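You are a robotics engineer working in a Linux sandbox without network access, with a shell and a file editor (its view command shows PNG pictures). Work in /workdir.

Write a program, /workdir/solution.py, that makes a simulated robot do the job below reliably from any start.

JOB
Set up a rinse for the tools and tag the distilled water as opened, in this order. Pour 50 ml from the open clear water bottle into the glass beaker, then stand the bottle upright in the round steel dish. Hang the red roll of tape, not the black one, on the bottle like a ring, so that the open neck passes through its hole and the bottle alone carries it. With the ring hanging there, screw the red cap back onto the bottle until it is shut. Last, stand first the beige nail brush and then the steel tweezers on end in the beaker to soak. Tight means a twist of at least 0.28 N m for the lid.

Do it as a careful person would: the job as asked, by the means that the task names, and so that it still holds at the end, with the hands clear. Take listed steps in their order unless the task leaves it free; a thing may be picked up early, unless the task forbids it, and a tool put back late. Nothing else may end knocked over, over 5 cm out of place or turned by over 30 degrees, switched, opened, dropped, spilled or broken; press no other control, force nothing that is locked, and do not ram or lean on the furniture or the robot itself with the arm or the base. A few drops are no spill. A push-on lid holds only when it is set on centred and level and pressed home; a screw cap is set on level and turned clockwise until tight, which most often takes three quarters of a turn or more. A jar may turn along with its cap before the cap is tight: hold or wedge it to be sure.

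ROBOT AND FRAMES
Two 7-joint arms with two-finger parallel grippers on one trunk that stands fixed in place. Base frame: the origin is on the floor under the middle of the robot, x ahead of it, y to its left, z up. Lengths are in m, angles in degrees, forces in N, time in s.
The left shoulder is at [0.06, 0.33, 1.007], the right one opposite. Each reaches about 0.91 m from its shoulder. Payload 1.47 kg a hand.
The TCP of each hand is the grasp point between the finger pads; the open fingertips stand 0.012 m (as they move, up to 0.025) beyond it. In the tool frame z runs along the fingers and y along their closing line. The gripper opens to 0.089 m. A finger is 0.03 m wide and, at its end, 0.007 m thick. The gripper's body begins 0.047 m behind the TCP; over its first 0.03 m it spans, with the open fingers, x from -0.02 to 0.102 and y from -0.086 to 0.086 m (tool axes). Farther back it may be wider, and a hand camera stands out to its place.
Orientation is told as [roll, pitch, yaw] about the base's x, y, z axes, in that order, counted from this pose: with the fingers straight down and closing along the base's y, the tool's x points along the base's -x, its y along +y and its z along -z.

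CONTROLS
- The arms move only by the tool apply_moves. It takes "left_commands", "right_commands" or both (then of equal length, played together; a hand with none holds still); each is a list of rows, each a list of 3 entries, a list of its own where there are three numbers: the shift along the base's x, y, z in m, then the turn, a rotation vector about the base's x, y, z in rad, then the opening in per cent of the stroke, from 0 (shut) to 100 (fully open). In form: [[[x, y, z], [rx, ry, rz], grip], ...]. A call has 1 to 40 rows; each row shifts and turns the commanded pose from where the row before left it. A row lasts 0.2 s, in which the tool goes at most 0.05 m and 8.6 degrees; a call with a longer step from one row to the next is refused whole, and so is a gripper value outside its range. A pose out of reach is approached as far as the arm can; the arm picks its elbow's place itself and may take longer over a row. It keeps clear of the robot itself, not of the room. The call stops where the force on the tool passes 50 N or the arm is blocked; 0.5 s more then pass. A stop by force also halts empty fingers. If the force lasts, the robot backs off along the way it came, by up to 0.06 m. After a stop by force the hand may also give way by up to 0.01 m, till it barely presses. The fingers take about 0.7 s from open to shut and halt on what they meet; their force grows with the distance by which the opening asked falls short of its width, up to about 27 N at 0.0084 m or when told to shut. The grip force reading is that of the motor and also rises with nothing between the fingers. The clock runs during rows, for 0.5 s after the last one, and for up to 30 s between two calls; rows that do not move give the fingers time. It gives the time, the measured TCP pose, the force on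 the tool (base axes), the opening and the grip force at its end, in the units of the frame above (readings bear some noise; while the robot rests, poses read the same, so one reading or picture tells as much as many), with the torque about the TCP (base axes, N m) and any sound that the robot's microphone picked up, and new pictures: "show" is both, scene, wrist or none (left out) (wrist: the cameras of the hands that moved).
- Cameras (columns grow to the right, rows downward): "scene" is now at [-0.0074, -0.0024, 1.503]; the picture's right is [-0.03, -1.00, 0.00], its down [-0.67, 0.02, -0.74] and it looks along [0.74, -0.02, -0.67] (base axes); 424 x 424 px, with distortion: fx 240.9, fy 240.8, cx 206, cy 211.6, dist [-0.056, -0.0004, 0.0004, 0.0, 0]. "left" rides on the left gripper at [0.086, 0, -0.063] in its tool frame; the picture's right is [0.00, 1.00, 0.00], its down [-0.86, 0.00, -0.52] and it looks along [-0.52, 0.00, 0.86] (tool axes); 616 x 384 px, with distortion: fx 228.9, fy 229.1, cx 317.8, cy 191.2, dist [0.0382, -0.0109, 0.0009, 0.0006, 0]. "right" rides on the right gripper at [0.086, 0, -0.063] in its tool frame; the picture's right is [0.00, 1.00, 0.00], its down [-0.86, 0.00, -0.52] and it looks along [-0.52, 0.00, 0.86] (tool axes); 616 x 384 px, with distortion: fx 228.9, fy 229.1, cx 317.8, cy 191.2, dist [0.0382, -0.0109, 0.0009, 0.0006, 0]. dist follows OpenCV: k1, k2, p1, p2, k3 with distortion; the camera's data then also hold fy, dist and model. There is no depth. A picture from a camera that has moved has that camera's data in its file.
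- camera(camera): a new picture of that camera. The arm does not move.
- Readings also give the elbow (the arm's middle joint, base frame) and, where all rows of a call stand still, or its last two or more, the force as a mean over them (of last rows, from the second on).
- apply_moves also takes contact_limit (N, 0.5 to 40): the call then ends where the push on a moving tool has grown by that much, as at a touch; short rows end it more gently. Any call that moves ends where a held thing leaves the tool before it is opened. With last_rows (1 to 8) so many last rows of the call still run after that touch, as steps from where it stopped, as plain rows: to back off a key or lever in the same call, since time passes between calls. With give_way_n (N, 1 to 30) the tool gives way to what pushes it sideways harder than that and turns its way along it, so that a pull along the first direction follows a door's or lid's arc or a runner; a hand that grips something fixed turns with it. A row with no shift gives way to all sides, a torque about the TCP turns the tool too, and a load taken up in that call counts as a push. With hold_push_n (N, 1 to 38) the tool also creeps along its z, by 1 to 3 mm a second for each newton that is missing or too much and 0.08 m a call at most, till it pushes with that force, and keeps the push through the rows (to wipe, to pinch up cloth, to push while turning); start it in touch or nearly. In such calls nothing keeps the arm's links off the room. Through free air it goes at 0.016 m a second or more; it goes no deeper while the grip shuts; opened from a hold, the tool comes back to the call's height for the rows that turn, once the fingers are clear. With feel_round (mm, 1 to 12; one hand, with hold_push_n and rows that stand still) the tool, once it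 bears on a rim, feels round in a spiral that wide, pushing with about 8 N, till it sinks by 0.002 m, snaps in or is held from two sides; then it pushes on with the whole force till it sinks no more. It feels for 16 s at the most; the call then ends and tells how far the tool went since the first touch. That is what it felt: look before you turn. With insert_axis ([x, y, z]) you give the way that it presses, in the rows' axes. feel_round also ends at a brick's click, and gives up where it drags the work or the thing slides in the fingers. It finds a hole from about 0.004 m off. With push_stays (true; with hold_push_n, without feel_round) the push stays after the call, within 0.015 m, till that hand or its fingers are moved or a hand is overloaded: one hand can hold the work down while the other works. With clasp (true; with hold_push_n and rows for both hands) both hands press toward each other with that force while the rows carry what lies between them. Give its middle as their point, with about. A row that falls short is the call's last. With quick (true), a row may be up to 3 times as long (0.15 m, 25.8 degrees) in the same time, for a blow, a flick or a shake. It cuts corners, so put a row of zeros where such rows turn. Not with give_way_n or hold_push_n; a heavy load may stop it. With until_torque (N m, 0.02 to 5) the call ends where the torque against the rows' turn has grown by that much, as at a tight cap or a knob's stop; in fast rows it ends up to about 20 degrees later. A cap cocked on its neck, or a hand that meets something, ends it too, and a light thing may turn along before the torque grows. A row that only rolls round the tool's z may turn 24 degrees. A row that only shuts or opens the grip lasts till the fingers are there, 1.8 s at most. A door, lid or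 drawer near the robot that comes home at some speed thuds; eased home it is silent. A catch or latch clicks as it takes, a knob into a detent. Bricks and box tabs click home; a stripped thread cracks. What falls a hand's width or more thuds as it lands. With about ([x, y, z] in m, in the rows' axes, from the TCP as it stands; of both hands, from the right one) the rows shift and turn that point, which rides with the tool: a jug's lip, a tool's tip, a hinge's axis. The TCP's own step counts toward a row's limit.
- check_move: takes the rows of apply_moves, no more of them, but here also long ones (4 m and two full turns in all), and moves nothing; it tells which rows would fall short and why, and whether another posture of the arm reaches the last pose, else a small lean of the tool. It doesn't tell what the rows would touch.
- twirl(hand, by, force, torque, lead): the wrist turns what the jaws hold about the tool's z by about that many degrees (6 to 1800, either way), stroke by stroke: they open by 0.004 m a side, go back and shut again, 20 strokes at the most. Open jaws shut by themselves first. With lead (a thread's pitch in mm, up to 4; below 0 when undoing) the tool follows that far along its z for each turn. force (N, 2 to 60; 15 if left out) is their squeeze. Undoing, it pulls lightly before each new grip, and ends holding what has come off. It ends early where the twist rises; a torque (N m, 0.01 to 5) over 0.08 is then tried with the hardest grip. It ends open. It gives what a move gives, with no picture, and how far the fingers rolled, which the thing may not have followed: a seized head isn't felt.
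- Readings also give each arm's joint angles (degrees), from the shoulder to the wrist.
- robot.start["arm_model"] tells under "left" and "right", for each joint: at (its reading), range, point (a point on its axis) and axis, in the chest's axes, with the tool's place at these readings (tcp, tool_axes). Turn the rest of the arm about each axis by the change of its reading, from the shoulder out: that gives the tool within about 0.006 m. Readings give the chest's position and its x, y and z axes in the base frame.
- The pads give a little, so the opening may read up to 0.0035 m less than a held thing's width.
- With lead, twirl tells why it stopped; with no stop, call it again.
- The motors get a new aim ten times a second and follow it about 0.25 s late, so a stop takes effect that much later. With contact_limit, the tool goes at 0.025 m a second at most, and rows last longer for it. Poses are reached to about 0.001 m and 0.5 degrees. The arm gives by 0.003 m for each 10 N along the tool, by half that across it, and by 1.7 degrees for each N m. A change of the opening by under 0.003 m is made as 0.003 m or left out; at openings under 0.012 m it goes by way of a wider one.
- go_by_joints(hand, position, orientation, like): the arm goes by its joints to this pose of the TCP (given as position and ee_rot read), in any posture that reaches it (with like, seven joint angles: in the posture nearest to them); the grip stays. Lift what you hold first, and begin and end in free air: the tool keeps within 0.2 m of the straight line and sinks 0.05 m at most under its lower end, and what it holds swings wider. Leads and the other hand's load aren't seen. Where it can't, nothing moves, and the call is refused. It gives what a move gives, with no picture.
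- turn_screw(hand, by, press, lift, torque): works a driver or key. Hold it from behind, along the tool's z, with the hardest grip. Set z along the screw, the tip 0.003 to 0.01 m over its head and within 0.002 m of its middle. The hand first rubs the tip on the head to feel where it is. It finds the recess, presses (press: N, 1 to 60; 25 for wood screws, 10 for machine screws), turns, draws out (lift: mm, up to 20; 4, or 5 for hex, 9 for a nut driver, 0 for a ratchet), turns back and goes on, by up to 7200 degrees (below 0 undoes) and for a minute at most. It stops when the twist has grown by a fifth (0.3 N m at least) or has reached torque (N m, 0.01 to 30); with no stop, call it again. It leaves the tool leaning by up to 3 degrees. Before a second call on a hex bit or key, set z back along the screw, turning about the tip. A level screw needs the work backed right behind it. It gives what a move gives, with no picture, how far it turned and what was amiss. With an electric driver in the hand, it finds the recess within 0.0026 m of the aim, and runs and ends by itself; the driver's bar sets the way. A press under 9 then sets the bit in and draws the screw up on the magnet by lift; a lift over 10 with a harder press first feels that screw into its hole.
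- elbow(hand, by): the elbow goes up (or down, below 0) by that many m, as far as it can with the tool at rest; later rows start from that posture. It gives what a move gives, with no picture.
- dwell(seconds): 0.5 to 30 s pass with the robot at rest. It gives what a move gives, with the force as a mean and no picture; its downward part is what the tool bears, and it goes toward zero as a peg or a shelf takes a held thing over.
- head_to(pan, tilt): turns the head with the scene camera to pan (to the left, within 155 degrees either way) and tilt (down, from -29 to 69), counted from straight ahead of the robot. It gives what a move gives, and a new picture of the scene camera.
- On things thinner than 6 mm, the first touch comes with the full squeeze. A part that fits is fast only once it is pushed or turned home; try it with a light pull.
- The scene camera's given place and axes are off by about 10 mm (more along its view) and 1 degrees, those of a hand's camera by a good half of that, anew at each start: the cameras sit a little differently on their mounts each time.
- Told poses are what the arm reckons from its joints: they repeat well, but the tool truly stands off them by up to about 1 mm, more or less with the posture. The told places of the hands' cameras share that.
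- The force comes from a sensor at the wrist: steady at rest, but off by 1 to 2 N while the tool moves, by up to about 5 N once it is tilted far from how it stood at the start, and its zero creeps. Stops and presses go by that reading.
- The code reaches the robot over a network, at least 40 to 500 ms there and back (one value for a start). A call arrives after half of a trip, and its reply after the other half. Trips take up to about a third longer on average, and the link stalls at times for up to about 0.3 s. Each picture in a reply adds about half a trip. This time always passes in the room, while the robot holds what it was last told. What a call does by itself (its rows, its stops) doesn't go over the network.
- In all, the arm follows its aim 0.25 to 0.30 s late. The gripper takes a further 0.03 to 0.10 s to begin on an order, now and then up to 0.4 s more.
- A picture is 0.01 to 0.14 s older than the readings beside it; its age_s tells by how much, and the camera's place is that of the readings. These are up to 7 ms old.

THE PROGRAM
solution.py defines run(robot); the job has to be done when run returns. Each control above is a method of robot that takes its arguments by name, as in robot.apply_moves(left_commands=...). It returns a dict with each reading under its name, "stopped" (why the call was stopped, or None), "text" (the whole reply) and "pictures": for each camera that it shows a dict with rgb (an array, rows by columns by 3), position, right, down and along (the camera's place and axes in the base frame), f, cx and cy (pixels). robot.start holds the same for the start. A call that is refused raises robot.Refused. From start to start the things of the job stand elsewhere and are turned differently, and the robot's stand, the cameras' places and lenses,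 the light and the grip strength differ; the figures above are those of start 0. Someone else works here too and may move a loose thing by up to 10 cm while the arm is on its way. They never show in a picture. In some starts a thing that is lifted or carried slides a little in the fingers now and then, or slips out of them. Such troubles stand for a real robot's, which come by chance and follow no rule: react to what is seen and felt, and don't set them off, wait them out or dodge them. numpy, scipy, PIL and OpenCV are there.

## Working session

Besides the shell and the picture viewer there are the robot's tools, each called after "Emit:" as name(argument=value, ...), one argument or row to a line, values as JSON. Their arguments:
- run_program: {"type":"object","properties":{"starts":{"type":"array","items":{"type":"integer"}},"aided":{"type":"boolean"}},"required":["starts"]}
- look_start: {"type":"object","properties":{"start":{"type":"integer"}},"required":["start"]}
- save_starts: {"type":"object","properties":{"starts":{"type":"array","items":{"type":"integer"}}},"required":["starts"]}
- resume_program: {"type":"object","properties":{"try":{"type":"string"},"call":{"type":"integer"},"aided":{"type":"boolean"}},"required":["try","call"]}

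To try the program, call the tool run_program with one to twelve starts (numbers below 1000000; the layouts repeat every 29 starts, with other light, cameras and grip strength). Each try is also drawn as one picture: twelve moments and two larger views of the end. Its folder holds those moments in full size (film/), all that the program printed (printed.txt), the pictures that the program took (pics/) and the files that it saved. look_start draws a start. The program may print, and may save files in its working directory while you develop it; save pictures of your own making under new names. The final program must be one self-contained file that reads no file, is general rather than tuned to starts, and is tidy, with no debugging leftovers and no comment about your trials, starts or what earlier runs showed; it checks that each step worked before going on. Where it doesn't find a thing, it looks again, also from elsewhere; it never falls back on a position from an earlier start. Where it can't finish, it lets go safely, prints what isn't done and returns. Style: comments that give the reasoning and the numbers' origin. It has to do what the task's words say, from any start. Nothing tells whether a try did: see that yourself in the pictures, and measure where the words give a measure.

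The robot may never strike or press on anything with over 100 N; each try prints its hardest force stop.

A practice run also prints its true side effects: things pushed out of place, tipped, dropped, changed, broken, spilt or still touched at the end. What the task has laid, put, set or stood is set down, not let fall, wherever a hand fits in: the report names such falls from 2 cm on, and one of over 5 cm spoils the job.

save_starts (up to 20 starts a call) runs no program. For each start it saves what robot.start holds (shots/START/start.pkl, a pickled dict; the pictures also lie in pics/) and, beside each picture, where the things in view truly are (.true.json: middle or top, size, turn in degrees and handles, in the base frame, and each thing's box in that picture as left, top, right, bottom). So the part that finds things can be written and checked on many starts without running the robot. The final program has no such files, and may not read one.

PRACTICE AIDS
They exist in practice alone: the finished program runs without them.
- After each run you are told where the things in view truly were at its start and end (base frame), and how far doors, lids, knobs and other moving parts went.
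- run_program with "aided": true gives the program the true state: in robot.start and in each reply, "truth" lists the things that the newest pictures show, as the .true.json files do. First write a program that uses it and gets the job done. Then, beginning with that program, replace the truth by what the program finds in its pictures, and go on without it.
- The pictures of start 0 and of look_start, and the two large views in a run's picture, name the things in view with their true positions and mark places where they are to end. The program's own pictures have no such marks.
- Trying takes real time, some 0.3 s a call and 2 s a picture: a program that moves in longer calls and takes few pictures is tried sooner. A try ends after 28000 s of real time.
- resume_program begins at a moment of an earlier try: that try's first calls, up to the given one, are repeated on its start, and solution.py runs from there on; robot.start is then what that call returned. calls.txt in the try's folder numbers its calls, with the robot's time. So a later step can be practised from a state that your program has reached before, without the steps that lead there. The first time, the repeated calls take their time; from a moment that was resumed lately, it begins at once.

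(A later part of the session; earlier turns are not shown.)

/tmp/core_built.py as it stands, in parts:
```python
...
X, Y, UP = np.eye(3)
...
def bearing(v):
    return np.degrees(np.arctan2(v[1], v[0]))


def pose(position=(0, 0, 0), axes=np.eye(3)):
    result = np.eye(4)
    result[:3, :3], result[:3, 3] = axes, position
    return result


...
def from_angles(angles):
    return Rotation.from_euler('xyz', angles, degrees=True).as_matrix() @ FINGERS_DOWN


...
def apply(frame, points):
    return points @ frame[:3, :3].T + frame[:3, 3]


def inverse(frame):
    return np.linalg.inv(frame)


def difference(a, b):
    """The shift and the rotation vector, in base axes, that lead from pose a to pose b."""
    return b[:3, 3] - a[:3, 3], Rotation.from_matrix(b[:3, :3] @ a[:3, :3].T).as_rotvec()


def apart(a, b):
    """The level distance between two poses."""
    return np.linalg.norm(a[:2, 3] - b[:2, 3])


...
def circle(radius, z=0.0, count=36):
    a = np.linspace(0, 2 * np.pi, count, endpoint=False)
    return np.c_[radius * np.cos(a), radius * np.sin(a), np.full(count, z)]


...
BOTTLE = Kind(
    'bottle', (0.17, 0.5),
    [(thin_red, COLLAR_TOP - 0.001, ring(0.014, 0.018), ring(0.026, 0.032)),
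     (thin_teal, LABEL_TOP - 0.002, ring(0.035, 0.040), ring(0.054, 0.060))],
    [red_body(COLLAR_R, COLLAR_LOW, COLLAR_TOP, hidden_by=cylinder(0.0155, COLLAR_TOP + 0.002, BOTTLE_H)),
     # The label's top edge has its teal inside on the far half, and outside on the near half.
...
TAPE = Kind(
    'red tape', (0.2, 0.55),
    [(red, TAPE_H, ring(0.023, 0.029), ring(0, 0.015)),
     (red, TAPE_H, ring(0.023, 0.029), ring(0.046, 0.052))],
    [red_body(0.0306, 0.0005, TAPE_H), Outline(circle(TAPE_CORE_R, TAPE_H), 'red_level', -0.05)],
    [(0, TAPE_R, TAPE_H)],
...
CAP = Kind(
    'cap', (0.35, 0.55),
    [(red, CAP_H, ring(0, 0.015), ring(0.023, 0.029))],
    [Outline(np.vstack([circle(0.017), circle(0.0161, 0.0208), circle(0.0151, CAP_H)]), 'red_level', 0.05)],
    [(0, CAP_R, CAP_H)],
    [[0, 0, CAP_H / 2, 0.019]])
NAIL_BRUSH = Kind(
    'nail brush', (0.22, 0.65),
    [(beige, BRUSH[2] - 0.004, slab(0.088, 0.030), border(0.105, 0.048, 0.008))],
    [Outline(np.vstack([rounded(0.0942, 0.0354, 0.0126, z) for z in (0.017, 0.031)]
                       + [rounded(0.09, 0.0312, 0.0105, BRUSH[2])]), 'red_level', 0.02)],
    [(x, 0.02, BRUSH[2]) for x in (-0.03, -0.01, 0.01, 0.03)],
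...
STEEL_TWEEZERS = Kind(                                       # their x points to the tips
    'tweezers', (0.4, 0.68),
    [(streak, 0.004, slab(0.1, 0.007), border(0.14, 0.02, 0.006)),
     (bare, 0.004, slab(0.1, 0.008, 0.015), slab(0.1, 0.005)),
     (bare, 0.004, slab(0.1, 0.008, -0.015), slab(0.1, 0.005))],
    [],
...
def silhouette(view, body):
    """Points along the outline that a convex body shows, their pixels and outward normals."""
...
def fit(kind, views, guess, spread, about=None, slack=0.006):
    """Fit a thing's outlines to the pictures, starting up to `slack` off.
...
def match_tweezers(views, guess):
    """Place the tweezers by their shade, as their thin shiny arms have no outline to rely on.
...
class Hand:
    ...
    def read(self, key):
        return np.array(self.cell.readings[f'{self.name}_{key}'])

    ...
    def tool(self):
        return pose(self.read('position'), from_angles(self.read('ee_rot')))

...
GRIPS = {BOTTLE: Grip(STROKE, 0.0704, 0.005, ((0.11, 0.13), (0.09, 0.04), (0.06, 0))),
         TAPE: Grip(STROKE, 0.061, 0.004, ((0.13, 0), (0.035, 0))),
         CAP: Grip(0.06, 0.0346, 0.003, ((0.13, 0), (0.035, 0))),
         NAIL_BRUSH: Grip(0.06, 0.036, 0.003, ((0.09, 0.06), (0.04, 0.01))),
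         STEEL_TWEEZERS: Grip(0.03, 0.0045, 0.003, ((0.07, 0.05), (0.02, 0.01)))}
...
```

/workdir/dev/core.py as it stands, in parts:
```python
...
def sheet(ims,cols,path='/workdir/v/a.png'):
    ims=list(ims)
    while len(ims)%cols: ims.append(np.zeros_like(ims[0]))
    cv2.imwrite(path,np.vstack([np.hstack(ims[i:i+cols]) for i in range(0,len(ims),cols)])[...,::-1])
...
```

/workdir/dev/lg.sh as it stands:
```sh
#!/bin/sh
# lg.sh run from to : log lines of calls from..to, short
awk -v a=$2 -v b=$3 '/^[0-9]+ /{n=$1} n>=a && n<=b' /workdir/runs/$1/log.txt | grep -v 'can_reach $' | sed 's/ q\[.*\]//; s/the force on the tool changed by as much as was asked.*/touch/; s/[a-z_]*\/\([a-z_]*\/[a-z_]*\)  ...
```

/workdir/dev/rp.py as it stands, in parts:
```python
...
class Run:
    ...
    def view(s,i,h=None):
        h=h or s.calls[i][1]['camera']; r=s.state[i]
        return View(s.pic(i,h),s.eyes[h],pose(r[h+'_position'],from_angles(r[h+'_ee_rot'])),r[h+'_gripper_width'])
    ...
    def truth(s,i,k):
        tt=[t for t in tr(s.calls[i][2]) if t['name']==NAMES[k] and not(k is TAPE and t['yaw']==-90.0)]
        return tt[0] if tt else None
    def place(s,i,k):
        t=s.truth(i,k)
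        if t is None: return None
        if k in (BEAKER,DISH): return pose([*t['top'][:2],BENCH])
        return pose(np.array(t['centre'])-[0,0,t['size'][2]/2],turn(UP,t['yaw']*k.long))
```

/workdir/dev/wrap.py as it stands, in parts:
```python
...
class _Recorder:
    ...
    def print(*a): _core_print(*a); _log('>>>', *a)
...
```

```bash
cd /workdir; W=150 dev/lg.sh 012_start206 128 178 | grep -v weigh
```

```text
128 209.5 screw_cap/tighten l (665.0,170.0,1022.4) x^89.7 w51.7 F[-0.1,-0.6,0.4] rolled 244.0 strokes 4 STOP the twist at the wrist rose to the torque
129 0.0 screw_cap/tighten left
      TRUE cap (664.0,170.0,1026.0) -> (665.0,170.0,1000.0) yaw 129.0 tilt 0
      fit cap 0.84 at (665.2,168.5,999.5) lean 0.9 d(0.3,-0.2,0.5) err (0.2,-1.5,-0.5)
130 210.7 persist/screw_cap/release/move l (665.0,170.0,1022.4) x^89.7 w59.6 F[-0.1,-0.5,0.5]
131 212.8 persist/screw_cap/back_out/move l (665.2,169.8,1079.5) x^90.0 w59.6 F[-0.2,-0.5,0.5]
132 213.8 persist/release/move r (664.8,168.5,875.0) x^0.0 w88.9 F[-0.1,-0.1,0.4]
133 216.2 persist/back_out/move r (600.4,55.2,904.4) x^0.0 w88.9 F[0.0,0.0,0.4]
135 218.7 persist/soak_brush/soak/take/reach_for/go/move l (559.9,440.6,1100.2) x^89.6 w59.6 F[0.2,-0.3,0.0]
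137 222.7 persist/soak_brush/soak/take/go/move r (673.4,-474.0,926.6) x^88.2 w60.1 F[0.3,0.2,0.1]
138 0.0 persist/soak_brush/soak/reach_for/look right
      fit nail brush 1.00 at (686.9,-511.3,767.0) lean 0.0 d(-0.2,-2.7,-0.0) err (-1.1,-2.3,-0.0)
      fit beaker 0.90 at (730.1,-376.4,845.0) lean 0.0 d(0.6,-2.8,-0.0) err (-1.9,-3.4,-0.0)
139 224.4 persist/soak_brush/soak/reach_for/move r (672.6,-475.3,828.1) x^88.0 w60.1 F[0.1,0.1,0.4]
140 0.0 persist/soak_brush/soak/reach_for/look right
      TRUE nail brush (688.0,-509.0,767.0) -> (649.0,-454.0,767.0) yaw 112.0 tilt 0
      fit nail brush 0.08 at (685.8,-510.8,767.0) lean 0.0 d(-1.1,0.5,-0.0) err (36.8,-56.8,-0.0)
      cand nail brush [0.71, 0.36, 0.3]
      fit nail brush 1.00 at (651.2,-460.5,767.0) lean 0.0 d(0.4,-1.2,-0.0) err (2.2,-6.5,-0.0)
      fit nail brush 0.37 at (663.7,-490.9,767.0) lean 0.0 d(-1.2,6.4,-0.0) err (14.7,-36.9,-0.0)
      fit nail brush 0.39 at (638.9,-430.1,767.0) lean 0.0 d(2.0,-8.8,-0.0) err (-10.1,23.9,-0.0)
>>> stand the nail brush in the beaker: the nail brush has moved
141 226.2 persist/back_out/move r (673.4,-473.6,926.5) x^88.1 w60.1 F[-0.1,0.0,0.2]
143 232.0 persist/soak_brush/soak/take/go/move r (666.4,-495.2,926.5) x^87.8 w60.1 F[0.4,0.6,0.1]
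144 0.0 persist/soak_brush/soak/reach_for/look right
      TRUE nail brush (649.0,-454.0,767.0) -> (644.0,-447.0,767.0) yaw 112.0 tilt 0
      fit nail brush 0.73 at (641.3,-447.4,767.0) lean 0.0 d(-9.9,13.1,0.0) err (-2.7,-0.4,-0.0)
>>> stand the nail brush in the beaker: the nail brush has moved
145 232.9 persist/back_out/move r (666.4,-495.2,926.5) x^87.8 w60.1 F[-0.1,0.0,0.3]
147 235.1 persist/soak_brush/soak/take/go/move r (601.1,-350.4,909.6) x^49.8 w60.1 F[-0.1,0.0,0.3]
148 0.0 persist/soak_brush/soak/reach_for/look right
      fit nail brush 1.00 at (641.3,-448.1,767.0) lean 0.0 d(-0.1,-0.7,0.0) err (-2.7,-1.1,-0.0)
      fit beaker 0.92 at (727.9,-375.8,845.0) lean 0.0 d(-1.6,-2.3,-0.0) err (-4.1,-2.8,-0.0)
149 236.8 persist/soak_brush/soak/reach_for/move r (614.4,-380.2,821.0) x^50.2 w60.1 F[0.0,0.1,0.4]
150 0.0 persist/soak_brush/soak/reach_for/look right
      fit nail brush 1.00 at (641.1,-448.0,767.0) lean 0.0 d(-0.2,0.1,-0.0) err (-2.9,-1.0,-0.0)
      fit beaker 0.77 at (727.2,-375.6,845.0) lean 0.0 d(-2.3,-2.0,-0.0) err (-4.8,-2.6,-0.0)
151 239.8 persist/soak_brush/soak/reach_for/touch r (623.2,-403.8,781.3) x^50.0 w60.1 F[0.1,0.1,0.5]
152 241.5 persist/soak_brush/soak/take/seize/move r (623.2,-403.9,781.6) x^50.0 w36.3 F[0.0,0.0,0.7]
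153 243.2 persist/soak_brush/soak/take/back_out/move r (622.9,-403.9,901.4) x^50.1 w36.3 F[-0.2,0.0,-0.3]
154 0.0 persist/soak_brush/soak/lift/look right
      TRUE nail brush (644.0,-447.0,767.0) -> (642.0,-448.0,887.0) yaw 114.0 tilt 0
      fit nail brush 1.00 at (640.3,-449.1,885.8) lean 0.1 d(-0.5,-1.1,-0.9) err (-1.7,-1.1,-1.2)
      fit nail brush 1.00 at (640.2,-448.9,885.2) lean 2.9 d(-0.3,-1.7,-1.5) err (-1.8,-0.9,-1.8)
156 248.4 persist/soak_brush/go/move r (676.6,-419.3,1009.6) x^140.1 w36.3 F[0.2,0.0,-0.2]
157 0.0 persist/soak/look right
      TRUE nail brush (642.0,-448.0,887.0) -> (689.0,-410.0,962.0) yaw 133.0 tilt 90
      fit nail brush 0.86 at (686.0,-411.6,961.3) lean 90.1 d(-2.1,-2.7,0.1) err (-3.0,-1.6,-0.7)
      fit nail brush 0.85 at (686.4,-411.0,961.6) lean 86.3 d(-1.7,-2.2,-0.7) err (-2.6,-1.0,-0.4)
      fit beaker 0.92 at (731.5,-372.5,845.0) lean 0.0 d(2.0,1.0,-0.0) err (-0.5,0.5,-0.0)
158 250.1 persist/soak/move r (726.4,-377.2,960.3) x^140.0 w36.3 F[0.0,-0.2,0.1]
159 0.0 persist/soak/look right
      TRUE nail brush (689.0,-410.0,962.0) -> (738.0,-367.0,912.0) yaw 128.0 tilt 90
      fit nail brush 0.79 at (737.6,-367.6,912.8) lean 90.0 d(1.9,1.8,0.8) err (-0.4,-0.6,0.8)
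      fit nail brush 0.78 at (737.5,-367.6,912.7) lean 88.0 d(1.8,1.8,0.2) err (-0.5,-0.6,0.7)
160 256.4 persist/soak/touch r (723.6,-379.6,858.2) x^139.9 w36.3 F[0.6,-0.2,1.0] STOP stopped in row 28 (right hand): touch
161 257.2 persist/soak/move r (723.5,-379.3,858.6) x^139.9 w36.3 F[0.3,0.1,0.0]
162 258.2 persist/soak_brush/soak/release/move r (723.5,-379.6,858.8) x^139.9 w42.0 F[0.8,-0.3,0.7]
163 260.1 persist/soak_brush/soak/back_out/move r (688.1,-408.2,958.0) x^139.9 w42.0 F[0.3,0.0,0.3]
165 264.6 persist/soak_brush/over_beaker/go/move r (705.4,-357.8,951.4) x^64.9 w88.9 F[0.1,0.3,0.4]
166 0.0 persist/soak_brush/watch/look right
      TRUE nail brush (738.0,-367.0,912.0) -> (736.0,-370.0,801.0) yaw 39.0 tilt 90
167 0.0 persist/verify/look right
      fit beaker 0.46 at (729.6,-373.1,845.0) lean 0.0 d(-1.9,-0.6,-0.0) err (-2.4,-0.1,-0.0)
      cand beaker [0.66, 0.23, 0.2]
      fit beaker 0.56 at (727.7,-374.9,845.0) lean 0.0 d(-1.8,-0.4,-0.0) err (-4.3,-1.9,-0.0)
      fit nail brush 1.00 at (734.0,-370.5,801.1) lean 91.6 d(1.8,-0.6,0.1) err (-2.0,-0.5,0.1)
169 268.7 persist/soak_tweezers/soak/take/go/move r (520.4,-202.9,895.8) x^80.0 w30.4 F[0.2,0.2,0.2]
170 0.0 persist/soak_tweezers/soak/reach_for/look right
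      cand tweezers [0.72, 0.53, 0.46]
>>> stand the tweezers in the beaker: the tweezers is not where it was
171 270.2 persist/back_out/move r (520.6,-203.2,895.7) x^79.9 w30.4 F[0.1,0.1,0.1]
173 272.7 persist/soak_tweezers/soak/take/reach_for/where/go/move r (545.6,-161.9,997.4) x^65.3 w88.9 F[0.1,0.0,0.2]
174 0.0 persist/soak_tweezers/soak/take/reach_for/watch/look right
      cand tweezers [0.72, 0.54, 0.51]
176 276.7 persist/soak_tweezers/soak/take/go/move r (517.4,-202.8,896.5) x^79.9 w30.4 F[0.3,0.0,0.3]
177 0.0 persist/soak_tweezers/soak/reach_for/look right
      cand tweezers [0.72, 0.56, 0.44]
>>> stand the tweezers in the beaker: the tweezers is not where it was
178 278.0 persist/back_out/move r (517.4,-202.8,896.7) x^79.9 w30.4 F[0.2,0.2,0.3]
```

```bash
cd /workdir; W=170 dev/lg.sh 012_start204 176 227 | grep -v 'weigh '; grep -h 'fit bottle' runs/012_start204/log.txt | awk '{print $3, $7, $NF}' | head -70 | paste - - - - ; grep -o ' r (.* w[0-9.]*' runs/012_start204/log.txt | awk '{print $NF}' | uniq -c | head -20 | paste -s
```

```text
177 331.4 persist/pour/go/move l (561.0,441.4,1100.3) x^90.1 w88.8 F[0.0,0.0,-0.1]
179 333.9 persist/go/move r (536.0,-286.0,1012.9) x^0.3 w68.8 F[0.6,-1.3,-3.2]
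180 337.6 pour/move r (451.8,-270.6,949.6) x^70.0 w68.8 F[0.7,-1.3,-3.1]
181 0.0 pour/look right
      TRUE bottle (561.0,-439.0,1078.0) -> (432.0,-265.0,942.0) yaw -49.0 tilt 70
      fit bottle 0.62 at (435.3,-255.0,939.7) lean 69.7 d(-0.5,4.4,-1.6) err (3.3,10.0,-2.3)
      fit bottle 0.55 at (433.3,-261.3,940.0) lean 69.8 d(-3.5,-9.5,-1.3) err (1.3,3.7,-2.0)
      fit beaker 0.93 at (540.1,-196.2,845.0) lean 0.0 d(-1.9,0.8,-0.0) err (-1.9,0.8,-0.0)
182 342.0 pour/move r (433.6,-189.7,883.5) x^89.0 w68.8 F[0.4,-1.3,-3.1]
183 0.0 pour/look right
      TRUE bottle (432.0,-265.0,942.0) -> (413.0,-184.0,883.0) yaw -98.0 tilt 89
      fit bottle 0.61 at (414.5,-174.3,881.5) lean 88.7 d(-0.5,-0.6,1.1) err (1.5,9.7,-1.5)
      fit bottle 0.65 at (413.9,-175.4,881.0) lean 88.7 d(-1.5,-4.4,0.6) err (0.9,8.6,-2.0)
      fit beaker 0.63 at (540.1,-197.8,845.0) lean 0.0 d(0.0,-1.6,0.0) err (-1.9,-0.8,-0.0)?
      cand beaker [0.13, 0.11, 0.09]
184 343.3 pour/move r (434.7,-190.8,882.1) x^89.0 w68.8 F[0.3,-1.2,-3.0]
197 0.0 persist/let_run/look right
      TRUE bottle (413.0,-184.0,883.0) -> (414.0,-185.0,882.0) yaw -98.0 tilt 89
      fit bottle 0.64 at (415.4,-175.5,880.1) lean 88.7 d(-0.2,-0.1,-0.1) err (1.4,9.5,-1.9)
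      fit bottle 0.64 at (414.9,-176.3,879.9) lean 88.7 d(-1.1,-3.5,-0.3) err (0.9,8.7,-2.1)
      fit beaker 0.57 at (540.2,-197.9,845.0) lean 0.0 d(0.1,-0.1,-0.0) err (-1.8,-0.9,-0.0)?
      cand beaker [0.11, 0.09, 0.09]
198 358.6 persist/pour/tilt_to/move r (435.8,-191.2,886.4) x^92.6 w68.8 F[0.5,-1.2,-3.1]
203 364.1 persist/pour/tilt_to/move r (435.7,-191.5,888.3) x^93.4 w68.8 F[0.5,-1.3,-3.2]
208 369.6 persist/pour/tilt_to/move r (436.1,-191.3,889.7) x^93.7 w68.8 F[0.4,-1.2,-2.9]
213 375.1 persist/pour/tilt_to/move r (436.0,-191.4,889.0) x^94.2 w68.8 F[0.4,-1.1,-2.8]
215 377.5 persist/pour/tilt_to/move r (434.9,-191.7,882.1) x^89.0 w68.8 F[0.1,-1.1,-2.6]
>>> poured 50 ml
224 393.0 persist/back_out/move r (536.1,-285.5,1012.8) x^0.3 w68.8 F[0.3,-0.8,-2.7]
226 398.6 persist/stand_bottle/go/move r (656.3,209.5,1007.7) x^0.5 w68.8 F[-0.1,-1.2,-2.5]
0.63 0.0 (-0.2,-1.1,0.5)	0.85 0.0 (0.8,-0.3,0.5)	0.85 0.0 (0.8,-0.3,0.5)	0.91 0.0 (0.6,-0.4,0.5)
0.91 0.0 (0.7,-0.4,0.5)	0.96 0.0 (0.9,-0.2,0.5)	0.96 0.0 (0.9,-0.2,0.5)	0.88 0.3 (1.6,0.1,-0.1)
0.88 0.4 (1.6,0.0,-0.1)	0.85 70.1 (-0.8,1.2,-2.0)	0.87 70.1 (-1.1,1.9,-1.9)	0.89 88.5 (-1.7,2.7,-0.9)
0.87 88.5 (-1.4,3.3,-1.1)	0.91 69.8 (-0.7,2.0,-1.1)	0.92 69.8 (-0.8,1.8,-1.3)	0.89 89.0 (-1.6,2.9,-0.8)
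0.89 89.0 (-1.5,3.0,-0.9)	0.93 70.0 (-1.0,1.0,-1.1)	0.90 70.0 (-0.9,1.2,-1.1)	0.88 88.8 (-2.5,1.4,-1.0)
0.89 88.8 (-2.3,1.9,-0.9)	0.81 0.2 (0.6,-0.5,0.5)	0.81 0.2 (0.6,-0.5,0.5)	0.89 0.2 (0.5,-1.3,0.5)
0.89 0.2 (0.5,-1.3,0.5)	0.91 0.2 (0.7,-0.8,0.5)	0.91 0.2 (0.7,-0.8,0.5)	0.96 0.2 (1.7,-1.2,-0.1)
0.94 0.7 (1.4,-0.8,0.2)	0.92 69.9 (-1.4,0.8,-1.0)	0.89 69.9 (-0.9,1.7,-1.0)	0.87 89.0 (-2.8,-0.7,0.4)
0.89 89.0 (-1.0,6.6,-0.0)	0.93 69.9 (-2.1,1.1,-1.3)	0.94 69.9 (-1.8,2.4,-1.3)	0.90 88.8 (-3.6,0.5,-0.3)
0.90 88.8 (-3.4,1.4,-0.4)	0.93 70.0 (-1.8,2.4,-1.2)	0.93 70.0 (-1.4,4.0,-1.3)	0.89 89.0 (-2.8,2.1,0.1)
0.92 89.0 (-2.3,4.2,-0.0)	0.83 0.2 (0.8,0.8,0.5)	0.83 0.2 (0.8,0.8,0.5)	0.76 0.2 (0.7,0.4,0.5)
0.76 0.2 (0.7,0.4,0.5)	0.90 0.2 (0.8,0.2,0.5)	0.90 0.2 (0.8,0.2,0.5)	0.71 0.3 (3.2,5.6,2.4)
0.75 3.6 (3.2,1.5,1.7)	0.62 69.7 (3.3,10.0,-2.3)	0.55 69.8 (1.3,3.7,-2.0)	0.61 88.7 (1.5,9.7,-1.5)
0.65 88.7 (0.9,8.6,-2.0)	0.64 88.7 (1.4,9.5,-1.9)	0.64 88.7 (0.9,8.7,-2.1)	0.35 0.2 (9.3,25.5,-4.2)
0.51 7.3 (12.7,25.9,-2.1)	0.28 0.2 (13.2,23.0,-1.6)	0.22 4.7 (12.9,20.0,-1.7)	0.35 0.0 (3.6,7.2,0.5)
0.78 0.0 (0.5,-0.8,0.5)	0.30 0.0 (-34.8,-72.0,0.5)	0.16 0.0 (17.3,32.8,0.5)	0.00 0.0 (0.5,-0.8,0.5)
0.00 0.0 (0.5,-0.8,0.5)	0.48 0.0 (-1.1,-1.0,0.5)	0.31 0.0 (-2.9,-2.1,0.5)	0.00 0.0 (-1.4,-1.1,0.5)
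      4 w88.8	     18 w71.2	      1 w	      6 w88.3	      1 w71.2	      4 w70.3	     14 w68.8	      1 w	      6 w88.8	      1 w68.8	      2 w69.1	     12 w68.8	      1 w	      6 w88.8	      1 w68.8	      2 w88.8	      3 w60.0	      1 w36.0	      1 w0.0	      1 w19.9
```

```bash
cd /workdir/dev; export OMP_NUM_THREADS=1 OPENBLAS_NUM_THREADS=1; cat > t33.py <<'E'
from rp import *
R=Run('012_start204'); ims=[R.view(i).rgb for i in (21,163,230,229)]
R=Run('012_start206'); ims+=[R.view(i).rgb for i in (170,174)]
sheet(ims,2)
for i in (170,174,177):
    v=R.view(i); t=R.truth(i,STEEL_TWEEZERS); print(t)
    p=R.place(i,STEEL_TWEEZERS); q,s=match_tweezers([v],p); print(s,(q[:3,3]-p[:3,3])*1000,bearing(q[:3,0]))
E
python3 t33.py
```

```text
{'name': 'tweezers', 'centre': [0.543, -0.176, 0.754], 'size': [0.12, 0.011, 0.009], 'yaw': 47.0, 'tilt': 0, 'foot_top_z': [0.75, 0.759]}
0.2778849601745604 [5.51 4.44 0.  ] 45.99999999999999
{'name': 'tweezers', 'centre': [0.543, -0.176, 0.754], 'size': [0.12, 0.011, 0.009], 'yaw': 47.0, 'tilt': 0, 'foot_top_z': [0.75, 0.759]}
0.8880350589752197 [0.68 0.73 0.  ] 46.99999999999999
{'name': 'tweezers', 'centre': [0.543, -0.176, 0.754], 'size': [0.12, 0.011, 0.009], 'yaw': 47.0, 'tilt': 0, 'foot_top_z': [0.75, 0.759]}
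0.3760618567466735 [4.82 3.71 0.  ] 45.99999999999999
```

View /workdir/v/a.png

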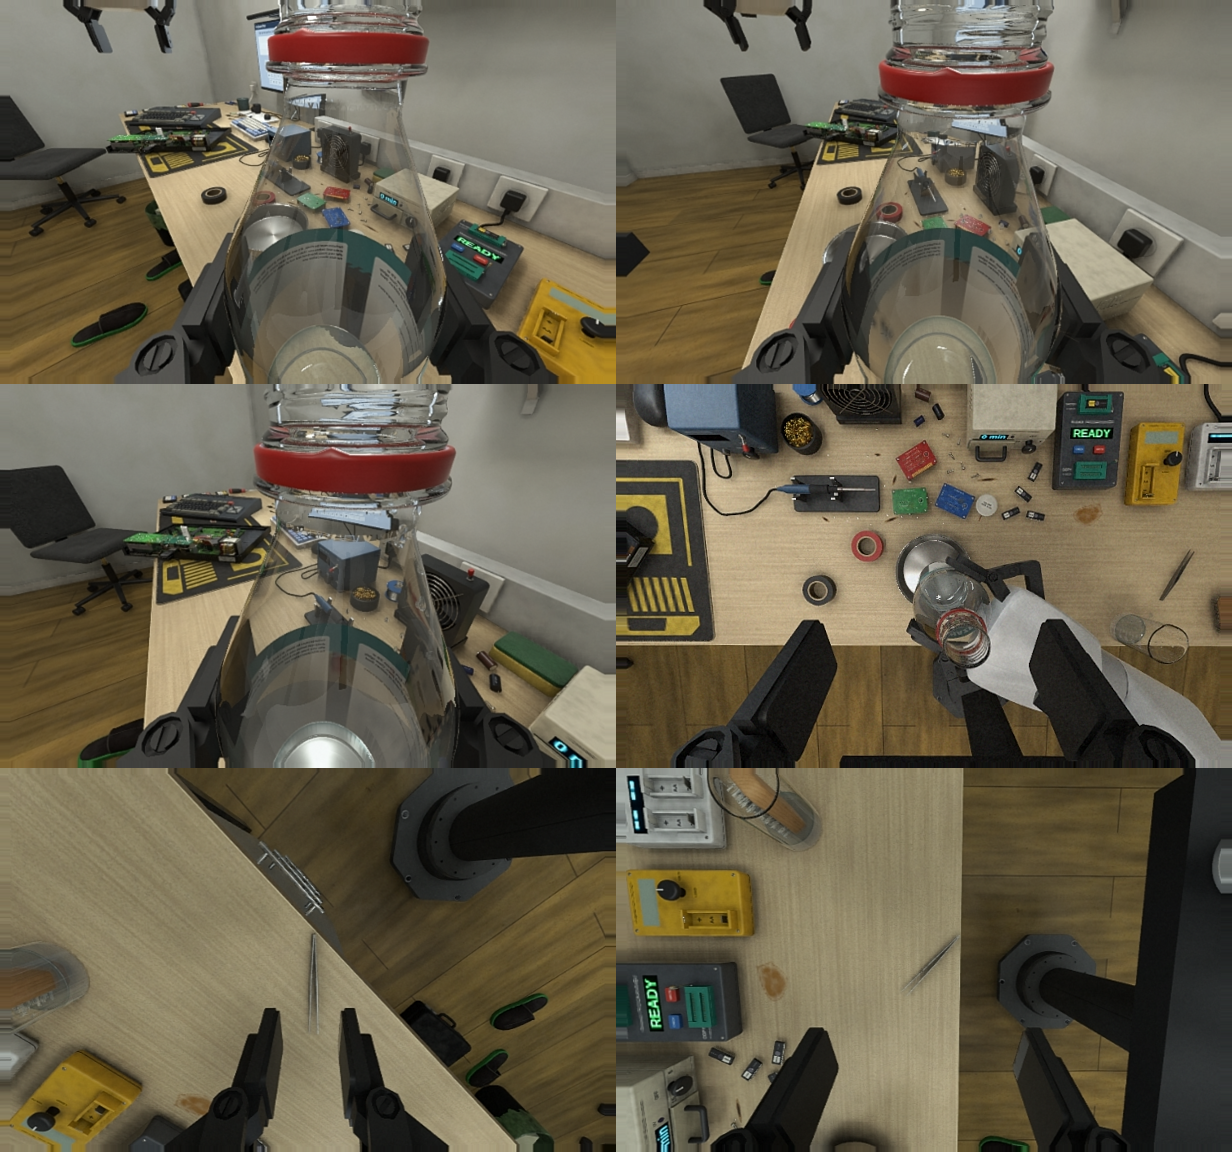

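```bash
cd /workdir; for r in runs/01[12]_*; do echo $r $(grep -o ' r (.* w[0-9.]*' $r/log.txt | awk '{print $NF}' | grep 'w[67]' | uniq -c | head -12 | awk '{print $1"x"$2}' | paste -s); done; W=170 dev/lg.sh 012_start204 60 110 | grep -v 'weigh ' | grep -v 'fit\|cand'; cat dev/t29.py
```

```text
runs/011_start205 18xw70.7 1xw70.5
runs/011_start206 3xw70.4 13xw69.3 1xw68.9 3xw60.1
runs/011_start207 1xw70.7 2xw70.5 11xw69.5 2xw69.3 3xw60.0
runs/011_start208 15xw69.3 2xw68.7 3xw60.0
runs/012_start203 4xw71.2 10xw69.9 1xw68.9 3xw60.1
runs/012_start204 19xw71.2 4xw70.3 15xw68.8 2xw69.1 13xw68.8 6xw60.0 4xw6.7
runs/012_start205 15xw70.7 1xw70.5 3xw60.0
runs/012_start206 1xw70.4 10xw69.5 2xw69.3 1xw68.9 8xw60.1
61 118.2 persist/go/move r (538.0,-280.2,1014.0) x^0.5 w71.2 F[0.5,-1.3,-3.3]
62 122.1 pour/move r (453.9,-264.6,949.1) x^70.2 w71.2 F[0.2,-1.4,-3.1]
63 0.0 pour/look right
      TRUE bottle (559.0,-441.0,1081.0) -> (436.0,-262.0,943.0) yaw -74.0 tilt 70
64 126.5 pour/move r (436.1,-179.0,880.7) x^89.0 w71.2 F[0.5,-1.2,-3.5]
65 0.0 pour/look right
      TRUE bottle (436.0,-262.0,943.0) -> (418.0,-176.0,881.0) yaw -99.0 tilt 89
>>> pour 50 ml into the beaker: the beaker is not where it was
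66 133.1 persist/back_out/move r (538.3,-280.1,1014.0) x^0.7 w71.2 F[0.5,-0.9,-3.3]
68 136.7 persist/recover/go/move r (710.0,-40.8,991.9) x^0.2 w71.2 F[0.5,-1.4,-3.5]
69 138.2 persist/put_down/move r (709.1,-40.8,933.2) x^0.2 w71.2 F[0.4,-1.1,-3.4]
70 141.8 persist/put_down/touch r (709.0,-40.5,890.5) x^0.3 w71.2 F[0.6,-1.0,-1.4] STOP stopped in row 14 (right hand): touch
71 143.1 persist/recover/release/move r (709.0,-40.5,890.4) x^0.8 w88.3 F[0.4,-0.9,-1.1]
72 145.4 persist/recover/back_out/move r (678.2,-146.3,1020.3) x^0.4 w88.3 F[0.3,-1.0,-1.2]
74 147.7 persist/pour/take_bottle/go/move r (630.4,-116.6,1019.7) x^0.2 w88.3 F[-0.1,-1.1,-1.1]
75 0.0 persist/pour/reach_for/look right
      TRUE bottle (418.0,-176.0,881.0) -> (709.0,-41.0,871.0) yaw -50.0 tilt 0
76 149.7 persist/pour/reach_for/move r (645.4,-103.5,930.6) x^0.2 w88.3 F[-0.1,-1.0,-0.9]
77 0.0 persist/pour/reach_for/look right
78 151.3 persist/pour/reach_for/move r (665.9,-84.1,889.9) x^0.6 w88.3 F[-0.4,-1.0,-1.1]
79 0.0 persist/pour/reach_for/look right
80 155.1 persist/pour/reach_for/touch r (710.6,-40.8,890.3) x^0.0 w88.3 F[-0.1,-0.9,-1.1]
85 161.4 persist/pour/take_bottle/seize/move r (710.1,-41.0,890.4) x^0.0 w71.2 F[-0.5,-0.8,-1.0]
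86 163.3 persist/pour/take_bottle/back_out/move r (709.9,-41.6,1010.6) x^0.0 w70.3 F[0.0,-0.6,-3.0]
87 0.0 persist/pour/lift/look right
      TRUE bottle (709.0,-41.0,871.0) -> (709.0,-42.0,991.0) yaw -55.0 tilt 0
93 172.3 persist/pour/where/go/move r (560.1,-440.4,1100.1) x^0.0 w70.3 F[0.0,-1.0,-3.2]
95 176.9 persist/pour/where/go/move l (533.6,-184.4,996.9) x^65.3 w88.8 F[0.0,0.7,0.7]
96 0.0 persist/pour/watch/look left
      TRUE bottle (709.0,-42.0,991.0) -> (559.0,-442.0,1081.0) yaw -55.0 tilt 0
98 182.6 persist/pour/where/go/move l (525.5,-155.6,950.3) x^103.5 w88.8 F[0.1,0.8,0.6]
99 0.0 persist/pour/watch/look left
101 187.4 persist/pour/go/move l (560.4,440.2,1100.4) x^90.3 w88.8 F[-0.3,0.2,0.2]
103 190.1 persist/go/move r (537.0,-277.9,1013.3) x^0.1 w70.3 F[0.8,-1.1,-3.4]
104 193.8 pour/move r (453.2,-261.7,949.6) x^70.0 w70.3 F[0.5,-1.2,-3.2]
105 0.0 pour/look right
      TRUE bottle (559.0,-441.0,1081.0) -> (435.0,-260.0,943.0) yaw -34.0 tilt 70
106 198.2 pour/move r (437.2,-178.3,880.4) x^89.1 w68.8 F[0.6,-1.0,-3.4]
107 0.0 pour/look right
      TRUE bottle (435.0,-260.0,943.0) -> (418.0,-176.0,880.0) yaw -97.0 tilt 89
>>> pour 50 ml into the beaker: the beaker is not where it was
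108 204.9 persist/back_out/move r (537.6,-276.7,1013.9) x^0.5 w68.8 F[0.7,-1.0,-3.2]
110 207.4 persist/pour/where/go/move r (559.6,-439.7,1100.0) x^0.0 w68.8 F[0.5,-0.8,-3.4]
# true place of held things in tool axes
from rp import *
for d in sorted(glob.glob('/workdir/runs/'+sys.argv[1])):
    calls=pickle.load(open(d+'/calls.pkl','rb')); cur={}; out={}
    for i,(n,a,r) in enumerate(calls):
        if not isinstance(r,dict): continue
        cur.update(r)
        if not r.get('pictures') or 'truth' not in r: continue
        for k,h in ((BOTTLE,'right'),(TAPE,'left'),(CAP,'left'),(NAIL_BRUSH,'right'),(STEEL_TWEEZERS,'right')):
            if abs(cur[h+'_gripper_width']-GRIPS[k].width)>.003 or cur[h+'_finger_force']<10: continue
            T=pose(cur[h+'_position'],from_angles(cur[h+'_ee_rot']))
            for t in tr(r):
                if t['name']==NAMES[k]:
                    p=apply(inverse(T),np.array(t['centre']))*1000
                    if np.linalg.norm(p)<75: out.setdefault(k.name,[]).append(f"{i}:({p[0]:.0f},{p[1]:.0f},{p[2]:.0f})t{t['tilt']}/{lean(T@pose(axes=FINGERS_DOWN)) if k is not BOTTLE else lean(T@pose(axes=turn(Y,90))):.0f}")
    print(d[-12:]); [print('  ',k,*v) for k,v in out.items()]
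```

```bash
cd /workdir/dev; export OMP_NUM_THREADS=1 OPENBLAS_NUM_THREADS=1; cat > inhand.py <<'E'
# collect in-hand looks: (run, call, kind, view, true centre, true tilt, nominal grasp, first?)
from rp import *
MID={BOTTLE:.1215,TAPE:.0095,CAP:.011,NAIL_BRUSH:.017}
def chains(pattern,kinds=(BOTTLE,TAPE,CAP,NAIL_BRUSH)):
    for d in sorted(glob.glob('/workdir/runs/'+pattern)):
        R=Run(d); log=open(d+'/log.txt').read().split('\n'); who={int(l.split()[0]):l.split()[2] for l in log if l[:1].isdigit() and len(l.split())>2}
        last={}; chain=None
        for i,(n,a,r) in enumerate(R.calls):
            if not isinstance(r,dict): continue
            if r.get('pictures') and 'truth' in r and chain is None:
                for k in kinds:
                    t=R.truth(i,k)
                    if t and t['tilt']<2: last[k]=R.place(i,k)
            if '/seize/' in who.get(i,'') and 'take' in who[i]:
                h='left' if 'left_commands' in a else 'right'; w=r[h+'_gripper_width']; T=pose(r[h+'_position'],from_angles(r[h+'_ee_rot']))
                for k in kinds:
                    if k in last and abs(w-GRIPS[k].width)<.004 and apart(last[k],T)<.06: chain=(k,h,inverse(T)@last[k],[])
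            elif chain:
                k,h,g,L=chain
                if abs(R.state[i][h+'_gripper_width']-GRIPS[k].width)>.004 or 'twirl'==n:
                    if L: yield d[-12:],k,g,L
                    chain=None
                elif n=='camera' and a['camera']==h and 'truth' in r and R.truth(i,k): L.append((i,R.view(i),R.truth(i,k)))
E
cat > t34.py <<'E'
from inhand import *
def old(k,v,thing):
    slid,turned=(fit(k,[v],thing,np.array([.005,.001,.005,0,p,0]),v.tool@pose(.012*UP),slack=.008) for p in (0,.1))
    return turned if turned[1]>slid[1]+.2 else slid
def free(k,v,thing,s=.1): return fit(k,[v],thing,np.array([.005,.001,.005,0,s,0]),v.tool@pose(.012*UP),slack=.008)
def stiff(k,v,thing): return free(k,v,thing,.02)
def stiff2(k,v,thing): return free(k,v,thing,.01)
for d,k,g0,L in chains(sys.argv[1],[eval(x) for x in sys.argv[2].split(',')]):
    print(d,k.name,[i for i,_,_ in L],'true tilt',[t['tilt'] for _,_,t in L])
    for f in (old,free,stiff,stiff2):
        g=g0; out=[]
        for i,v,t in L:
            p,s=f(k,v,v.tool@g)
            if s>.4: g=inverse(v.tool)@p
            p=v.tool@g; e=(apply(p,MID[k]*UP)-t['centre'])@v.tool[:3,:3]*1000
            pitch=np.degrees(difference(g0,g)[1][1])
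            out.append(f'{s:.2f} ({e[0]:.0f},{e[2]:.0f}) {pitch:+.1f}')
        print('   ',f.__name__.ljust(6),' | '.join(out))
E
python3 t34.py '01[12]*' BOTTLE
```

```text
011_start205 bottle [20, 22, 30, 32, 111, 114] true tilt [0, 0, 70, 89, 1, 1]
    old    0.71 (0,-2) +0.0 | 0.78 (-0,-2) +0.0 | 0.70 (-1,-3) +0.0 | 0.71 (-1,-3) +0.0 | 0.72 (-0,-3) +0.0 | 0.71 (0,-3) +0.0
    free   0.74 (0,-0) +0.8 | 0.76 (-0,0) +0.8 | 0.75 (-1,0) +0.5 | 0.74 (-1,0) +0.4 | 0.75 (-0,-2) +0.5 | 0.71 (0,-3) +0.5
    stiff  0.74 (0,-0) +0.8 | 0.75 (-0,-0) +0.8 | 0.74 (-1,-0) +0.5 | 0.74 (-1,0) +0.4 | 0.75 (-0,-2) +0.5 | 0.71 (0,-3) +0.5
    stiff2 0.74 (0,-0) +0.7 | 0.75 (-0,-0) +0.8 | 0.74 (-1,-0) +0.5 | 0.74 (-1,0) +0.5 | 0.74 (-0,-2) +0.5 | 0.71 (0,-3) +0.5
011_start206 bottle [20, 22, 30, 32, 97, 100] true tilt [0, 0, 70, 89, 6, 6]
    old    0.94 (-3,3) -0.0 | 0.96 (-2,3) -0.0 | 0.82 (-4,2) -0.0 | 0.71 (-4,3) -0.0 | 1.00 (-4,2) -0.0 | 0.98 (-4,1) +0.0
    free   0.96 (-4,2) -0.8 | 0.99 (-3,3) -0.7 | 0.83 (-3,3) +0.7 | 0.73 (-1,13) +7.0 | 0.99 (-4,2) +0.6 | 0.97 (-4,2) +0.6
    stiff  0.96 (-4,2) -0.8 | 0.99 (-3,3) -0.8 | 0.83 (-3,3) +0.7 | 0.73 (-1,13) +6.7 | 0.99 (-4,2) +0.7 | 0.98 (-4,2) +0.6
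    stiff2 0.98 (-3,2) -0.7 | 0.99 (-3,3) -0.8 | 0.83 (-3,3) +0.6 | 0.73 (-2,12) +5.3 | 0.99 (-4,3) +0.8 | 0.98 (-4,2) +0.6
011_start207 bottle [20, 22, 30, 32, 92, 95] true tilt [0, 0, 70, 90, 1, 1]
    old    0.96 (0,5) -0.0 | 0.95 (-0,6) -0.0 | 0.77 (-1,6) -0.0 | 0.74 (-1,4) -0.0 | 0.91 (-0,5) -0.0 | 0.92 (-0,5) -0.0
    free   0.97 (-0,5) -1.0 | 0.96 (-0,5) -1.0 | 0.79 (-0,6) +0.1 | 0.74 (-2,3) -0.7 | 0.91 (-1,5) -0.7 | 0.88 (-1,5) -0.5
    stiff  0.97 (-0,5) -1.0 | 0.96 (-0,5) -1.0 | 0.78 (-1,6) +0.1 | 0.74 (-2,3) -0.7 | 0.91 (-1,5) -0.7 | 0.87 (-1,5) -0.5
    stiff2 0.98 (-0,5) -1.0 | 0.96 (-0,5) -1.0 | 0.77 (-1,5) -0.4 | 0.74 (-2,3) -0.8 | 0.90 (-1,5) -0.7 | 0.88 (-1,5) -0.5
011_start208 bottle [20, 22, 30, 32, 91, 94] true tilt [0, 0, 69, 88, 3, 2]
    old    0.80 (-2,3) -0.0 | 0.77 (-1,3) -0.0 | 0.67 (-3,4) -0.0 | 0.58 (-4,3) -0.0 | 0.79 (-1,3) -0.0 | 0.71 (-2,4) -0.0
    free   0.91 (-3,2) -2.9 | 0.80 (-3,1) -2.9 | 0.75 (-5,2) -3.3 | 0.72 (-5,1) -3.5 | 0.85 (-3,2) -3.2 | 0.80 (-3,3) -3.0
    stiff  0.91 (-3,2) -2.8 | 0.80 (-3,1) -2.9 | 0.75 (-5,2) -3.3 | 0.72 (-5,1) -3.5 | 0.85 (-3,2) -3.2 | 0.81 (-3,3) -3.0
    stiff2 0.91 (-3,2) -2.7 | 0.81 (-3,1) -2.9 | 0.75 (-5,2) -3.3 | 0.72 (-5,1) -3.5 | 0.85 (-3,2) -3.2 | 0.80 (-3,3) -3.0
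012_start203 bottle [21, 29, 31, 45, 84, 87] true tilt [0, 70, 89, 89, 2, 2]
    old    0.91 (2,4) -0.0 | 0.86 (2,5) -0.0 | 0.70 (-0,4) -0.0 | 0.72 (-0,5) -0.0 | 0.94 (-0,5) -0.0 | 0.81 (0,4) -0.0
    free   0.90 (2,3) -0.7 | 0.89 (2,4) -0.9 | 0.77 (-1,3) -1.2 | 0.77 (-1,4) -1.2 | 0.89 (-1,4) -0.6 | 0.90 (0,4) -0.7
    stiff  0.91 (2,3) -0.7 | 0.89 (2,4) -0.9 | 0.76 (-1,4) -1.2 | 0.77 (-1,4) -1.2 | 0.89 (-1,4) -0.6 | 0.90 (0,4) -0.7
    stiff2 0.90 (2,3) -0.7 | 0.89 (2,4) -0.9 | 0.77 (-1,3) -1.2 | 0.77 (-1,4) -1.2 | 0.89 (-1,4) -0.6 | 0.90 (0,4) -0.7
012_start204 bottle [21, 29, 31, 46, 48, 63, 65] true tilt [1, 70, 89, 70, 89, 70, 89]
    old    0.87 (-0,1) +0.0 | 0.85 (-2,1) +0.0 | 0.88 (-2,2) +0.0 | 0.91 (-1,2) -0.0 | 0.89 (-2,3) -0.0 | 0.93 (-2,1) +0.0 | 0.88 (-3,1) +0.0
    free   0.82 (0,-0) +1.2 | 0.87 (-2,1) -2.8 | 0.82 (-2,-1) -3.1 | 0.86 (-2,-0) -2.9 | 0.81 (-2,-0) -3.1 | 0.79 (-2,-3) -4.2 | 0.81 (-3,-5) -4.5
    stiff  0.82 (0,-0) +1.2 | 0.87 (-2,1) -2.8 | 0.82 (-2,-1) -3.1 | 0.86 (-2,-0) -2.9 | 0.81 (-2,-0) -3.1 | 0.80 (-2,-3) -4.2 | 0.81 (-3,-5) -4.5
    stiff2 0.83 (0,-0) +1.1 | 0.89 (-2,1) -2.6 | 0.82 (-2,-0) -3.0 | 0.86 (-2,-0) -2.9 | 0.81 (-2,-0) -3.1 | 0.82 (-2,-3) -4.1 | 0.81 (-3,-5) -4.4
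012_start204 bottle [87, 105, 107, 122, 124, 139, 141] true tilt [0, 70, 89, 70, 89, 70, 89]
    old    0.94 (-0,0) +0.0 | 0.93 (-2,1) +0.0 | 0.89 (-3,-1) +0.0 | 0.93 (-3,1) +0.0 | 0.90 (-4,0) +0.0 | 0.93 (-2,2) +0.0 | 0.90 (-3,2) +0.0
    free   0.89 (0,0) +1.1 | 0.90 (-2,1) +0.6 | 0.88 (-2,6) +2.9 | 0.95 (-2,2) +0.5 | 0.90 (-4,1) +0.2 | 0.94 (-2,4) +0.5 | 0.92 (-3,4) +0.8
    stiff  0.89 (0,0) +1.1 | 0.90 (-1,1) +0.6 | 0.88 (-2,6) +2.8 | 0.95 (-2,2) +0.5 | 0.90 (-4,1) +0.2 | 0.94 (-2,4) +0.5 | 0.92 (-3,4) +0.7
    stiff2 0.91 (0,0) +0.9 | 0.91 (-2,1) +0.5 | 0.88 (-2,6) +2.8 | 0.95 (-2,2) +0.5 | 0.90 (-4,1) +0.2 | 0.94 (-2,4) +0.5 | 0.92 (-3,4) +0.7
012_start204 bottle [163, 181, 183, 197, 230, 233] true tilt [3, 70, 89, 89, 2, 3]
    old    0.71 (2,5) -0.0 | 0.60 (1,7) -0.0 | 0.61 (-0,10) -0.0 | 0.63 (-0,10) -0.0 | 0.50 (-2,30) +7.9 | 0.45 (-3,30) +7.9
    free   0.71 (2,2) -3.3 | 0.61 (0,1) -3.4 | 0.47 (-1,2) -2.6 | 0.65 (-1,2) -3.5 | 0.90 (-2,3) -0.2 | 0.83 (-2,-2) -0.6
    stiff  0.73 (2,2) -3.4 | 0.63 (-0,1) -3.9 | 0.65 (-1,2) -3.4 | 0.44 (-1,3) -2.5 | 0.90 (-3,3) -0.3 | 0.83 (-2,-2) -0.6
    stiff2 0.71 (2,2) -3.0 | 0.61 (-0,2) -3.0 | 0.62 (-1,2) -3.7 | 0.47 (-1,3) -2.9 | 0.51 (-3,6) -2.3 | 0.79 (-2,-0) -0.0
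012_start205 bottle [21, 29, 31, 45, 83, 86] true tilt [0, 70, 89, 89, 0, 0]
    old    0.83 (-0,1) +0.0 | 0.85 (-1,1) +0.0 | 0.82 (-2,2) +0.0 | 0.80 (-1,2) +0.0 | 0.89 (0,2) +0.0 | 0.87 (-0,2) +0.0
    free   0.85 (0,1) +0.8 | 0.85 (-1,2) +0.8 | 0.79 (-2,3) +0.8 | 0.77 (-1,3) +0.8 | 0.88 (0,3) +1.0 | 0.87 (0,3) +0.9
    stiff  0.84 (0,1) +0.8 | 0.84 (-1,2) +0.8 | 0.81 (-2,3) +0.8 | 0.78 (-1,3) +0.8 | 0.88 (0,3) +1.0 | 0.86 (0,3) +0.9
    stiff2 0.85 (0,1) +0.8 | 0.84 (-1,2) +0.8 | 0.79 (-2,3) +0.8 | 0.77 (-1,3) +0.8 | 0.87 (0,3) +1.0 | 0.86 (0,3) +0.9
012_start206 bottle [21, 29, 31, 45, 74, 77] true tilt [0, 70, 89, 88, 1, 1]
    old    0.98 (-3,3) -0.0 | 0.79 (-4,3) -0.0 | 0.76 (-3,1) -0.0 | 0.75 (-3,2) -0.0 | 0.99 (-4,2) +0.0 | 0.99 (-4,2) +0.0
    free   0.97 (-3,3) -0.2 | 0.79 (-3,4) +1.0 | 0.75 (-3,2) +0.4 | 0.72 (-3,2) -0.0 | 0.99 (-4,2) +0.3 | 0.99 (-4,2) +0.2
    stiff  0.97 (-3,3) -0.2 | 0.79 (-3,4) +1.0 | 0.76 (-3,2) +0.5 | 0.72 (-3,2) -0.0 | 0.98 (-4,2) +0.3 | 0.99 (-4,2) +0.2
    stiff2 0.97 (-3,3) -0.2 | 0.80 (-3,4) +0.9 | 0.75 (-3,1) +0.0 | 0.74 (-3,2) -0.1 | 0.99 (-4,2) +0.3 | 0.99 (-4,2) +0.2
```

```bash
cd /workdir/dev; export OMP_NUM_THREADS=1 OPENBLAS_NUM_THREADS=1; cat > t35.py <<'E'
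from inhand import *
ims=[]
for d,k,g0,L in chains('01[12]*',[BOTTLE]):
    i,v,t=L[0]
    if t['tilt']>0 or d in('011_start205','011_start206','012_start204'): continue
    p=pose(np.array(t['centre'])-[0,0,.1215]); im=cv2.resize(v.rgb,None,fx=2,fy=2,interpolation=cv2.INTER_CUBIC)
    for o in k.outlines[:2]:
        for q in silhouette(v,apply(p,o.body))[1]: cv2.circle(im,tuple(((q*2+.5)*16).astype(int)),20,(0,255,0),-1,cv2.LINE_AA,4)
    cv2.putText(im,d,(420,30),0,.7,(255,255,0)); ims.append(im[:640,400:1000]); print(d,i,t,(inverse(v.tool)@p)[:3,3]*1000,g0[:3,3]*1000, v.eye.mount[:3,3]*1000)
sheet(ims,3)
E
python3 t35.py
```

```text
011_start207 20 {'name': 'distilled water bottle', 'centre': [0.565, -0.024, 0.872], 'size': [0.076, 0.076, 0.243], 'yaw': 40.0, 'tilt': 0, 'foot_top_z': [0.75, 0.994]} [-139.6     0.43    0.25] [-140.6     0.93   -0.62] [-3.02  0.66  2.62]
011_start208 20 {'name': 'distilled water bottle', 'centre': [0.594, -0.026, 0.872], 'size': [0.076, 0.076, 0.243], 'yaw': -105.0, 'tilt': 0, 'foot_top_z': [0.75, 0.993]} [-141.1     0.44    5.  ] [-142.1     0.95    4.14] [-0.22  2.97 -0.07]
012_start203 21 {'name': 'distilled water bottle', 'centre': [0.656, 0.072, 0.991], 'size': [0.076, 0.076, 0.243], 'yaw': 106.0, 'tilt': 0, 'foot_top_z': [0.87, 1.113]} [-140.8    -0.     -4.08] [-140.8     0.28   -4.13] [-5.66  3.19 -1.74]
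012_start205 21 {'name': 'distilled water bottle', 'centre': [0.65, 0.023, 0.992], 'size': [0.076, 0.076, 0.243], 'yaw': 78.0, 'tilt': 0, 'foot_top_z': [0.87, 1.114]} [-139.9    -0.77   -0.13] [-140.3    -1.44   -1.4 ] [-2.53  6.26 -0.81]
012_start206 21 {'name': 'distilled water bottle', 'centre': [0.566, -0.057, 0.991], 'size': [0.076, 0.076, 0.243], 'yaw': 167.0, 'tilt': 0, 'foot_top_z': [0.869, 1.113]} [-141.      0.18    2.07] [-141.1     0.47    2.18] [ 3.09 -6.27 -0.33]
```

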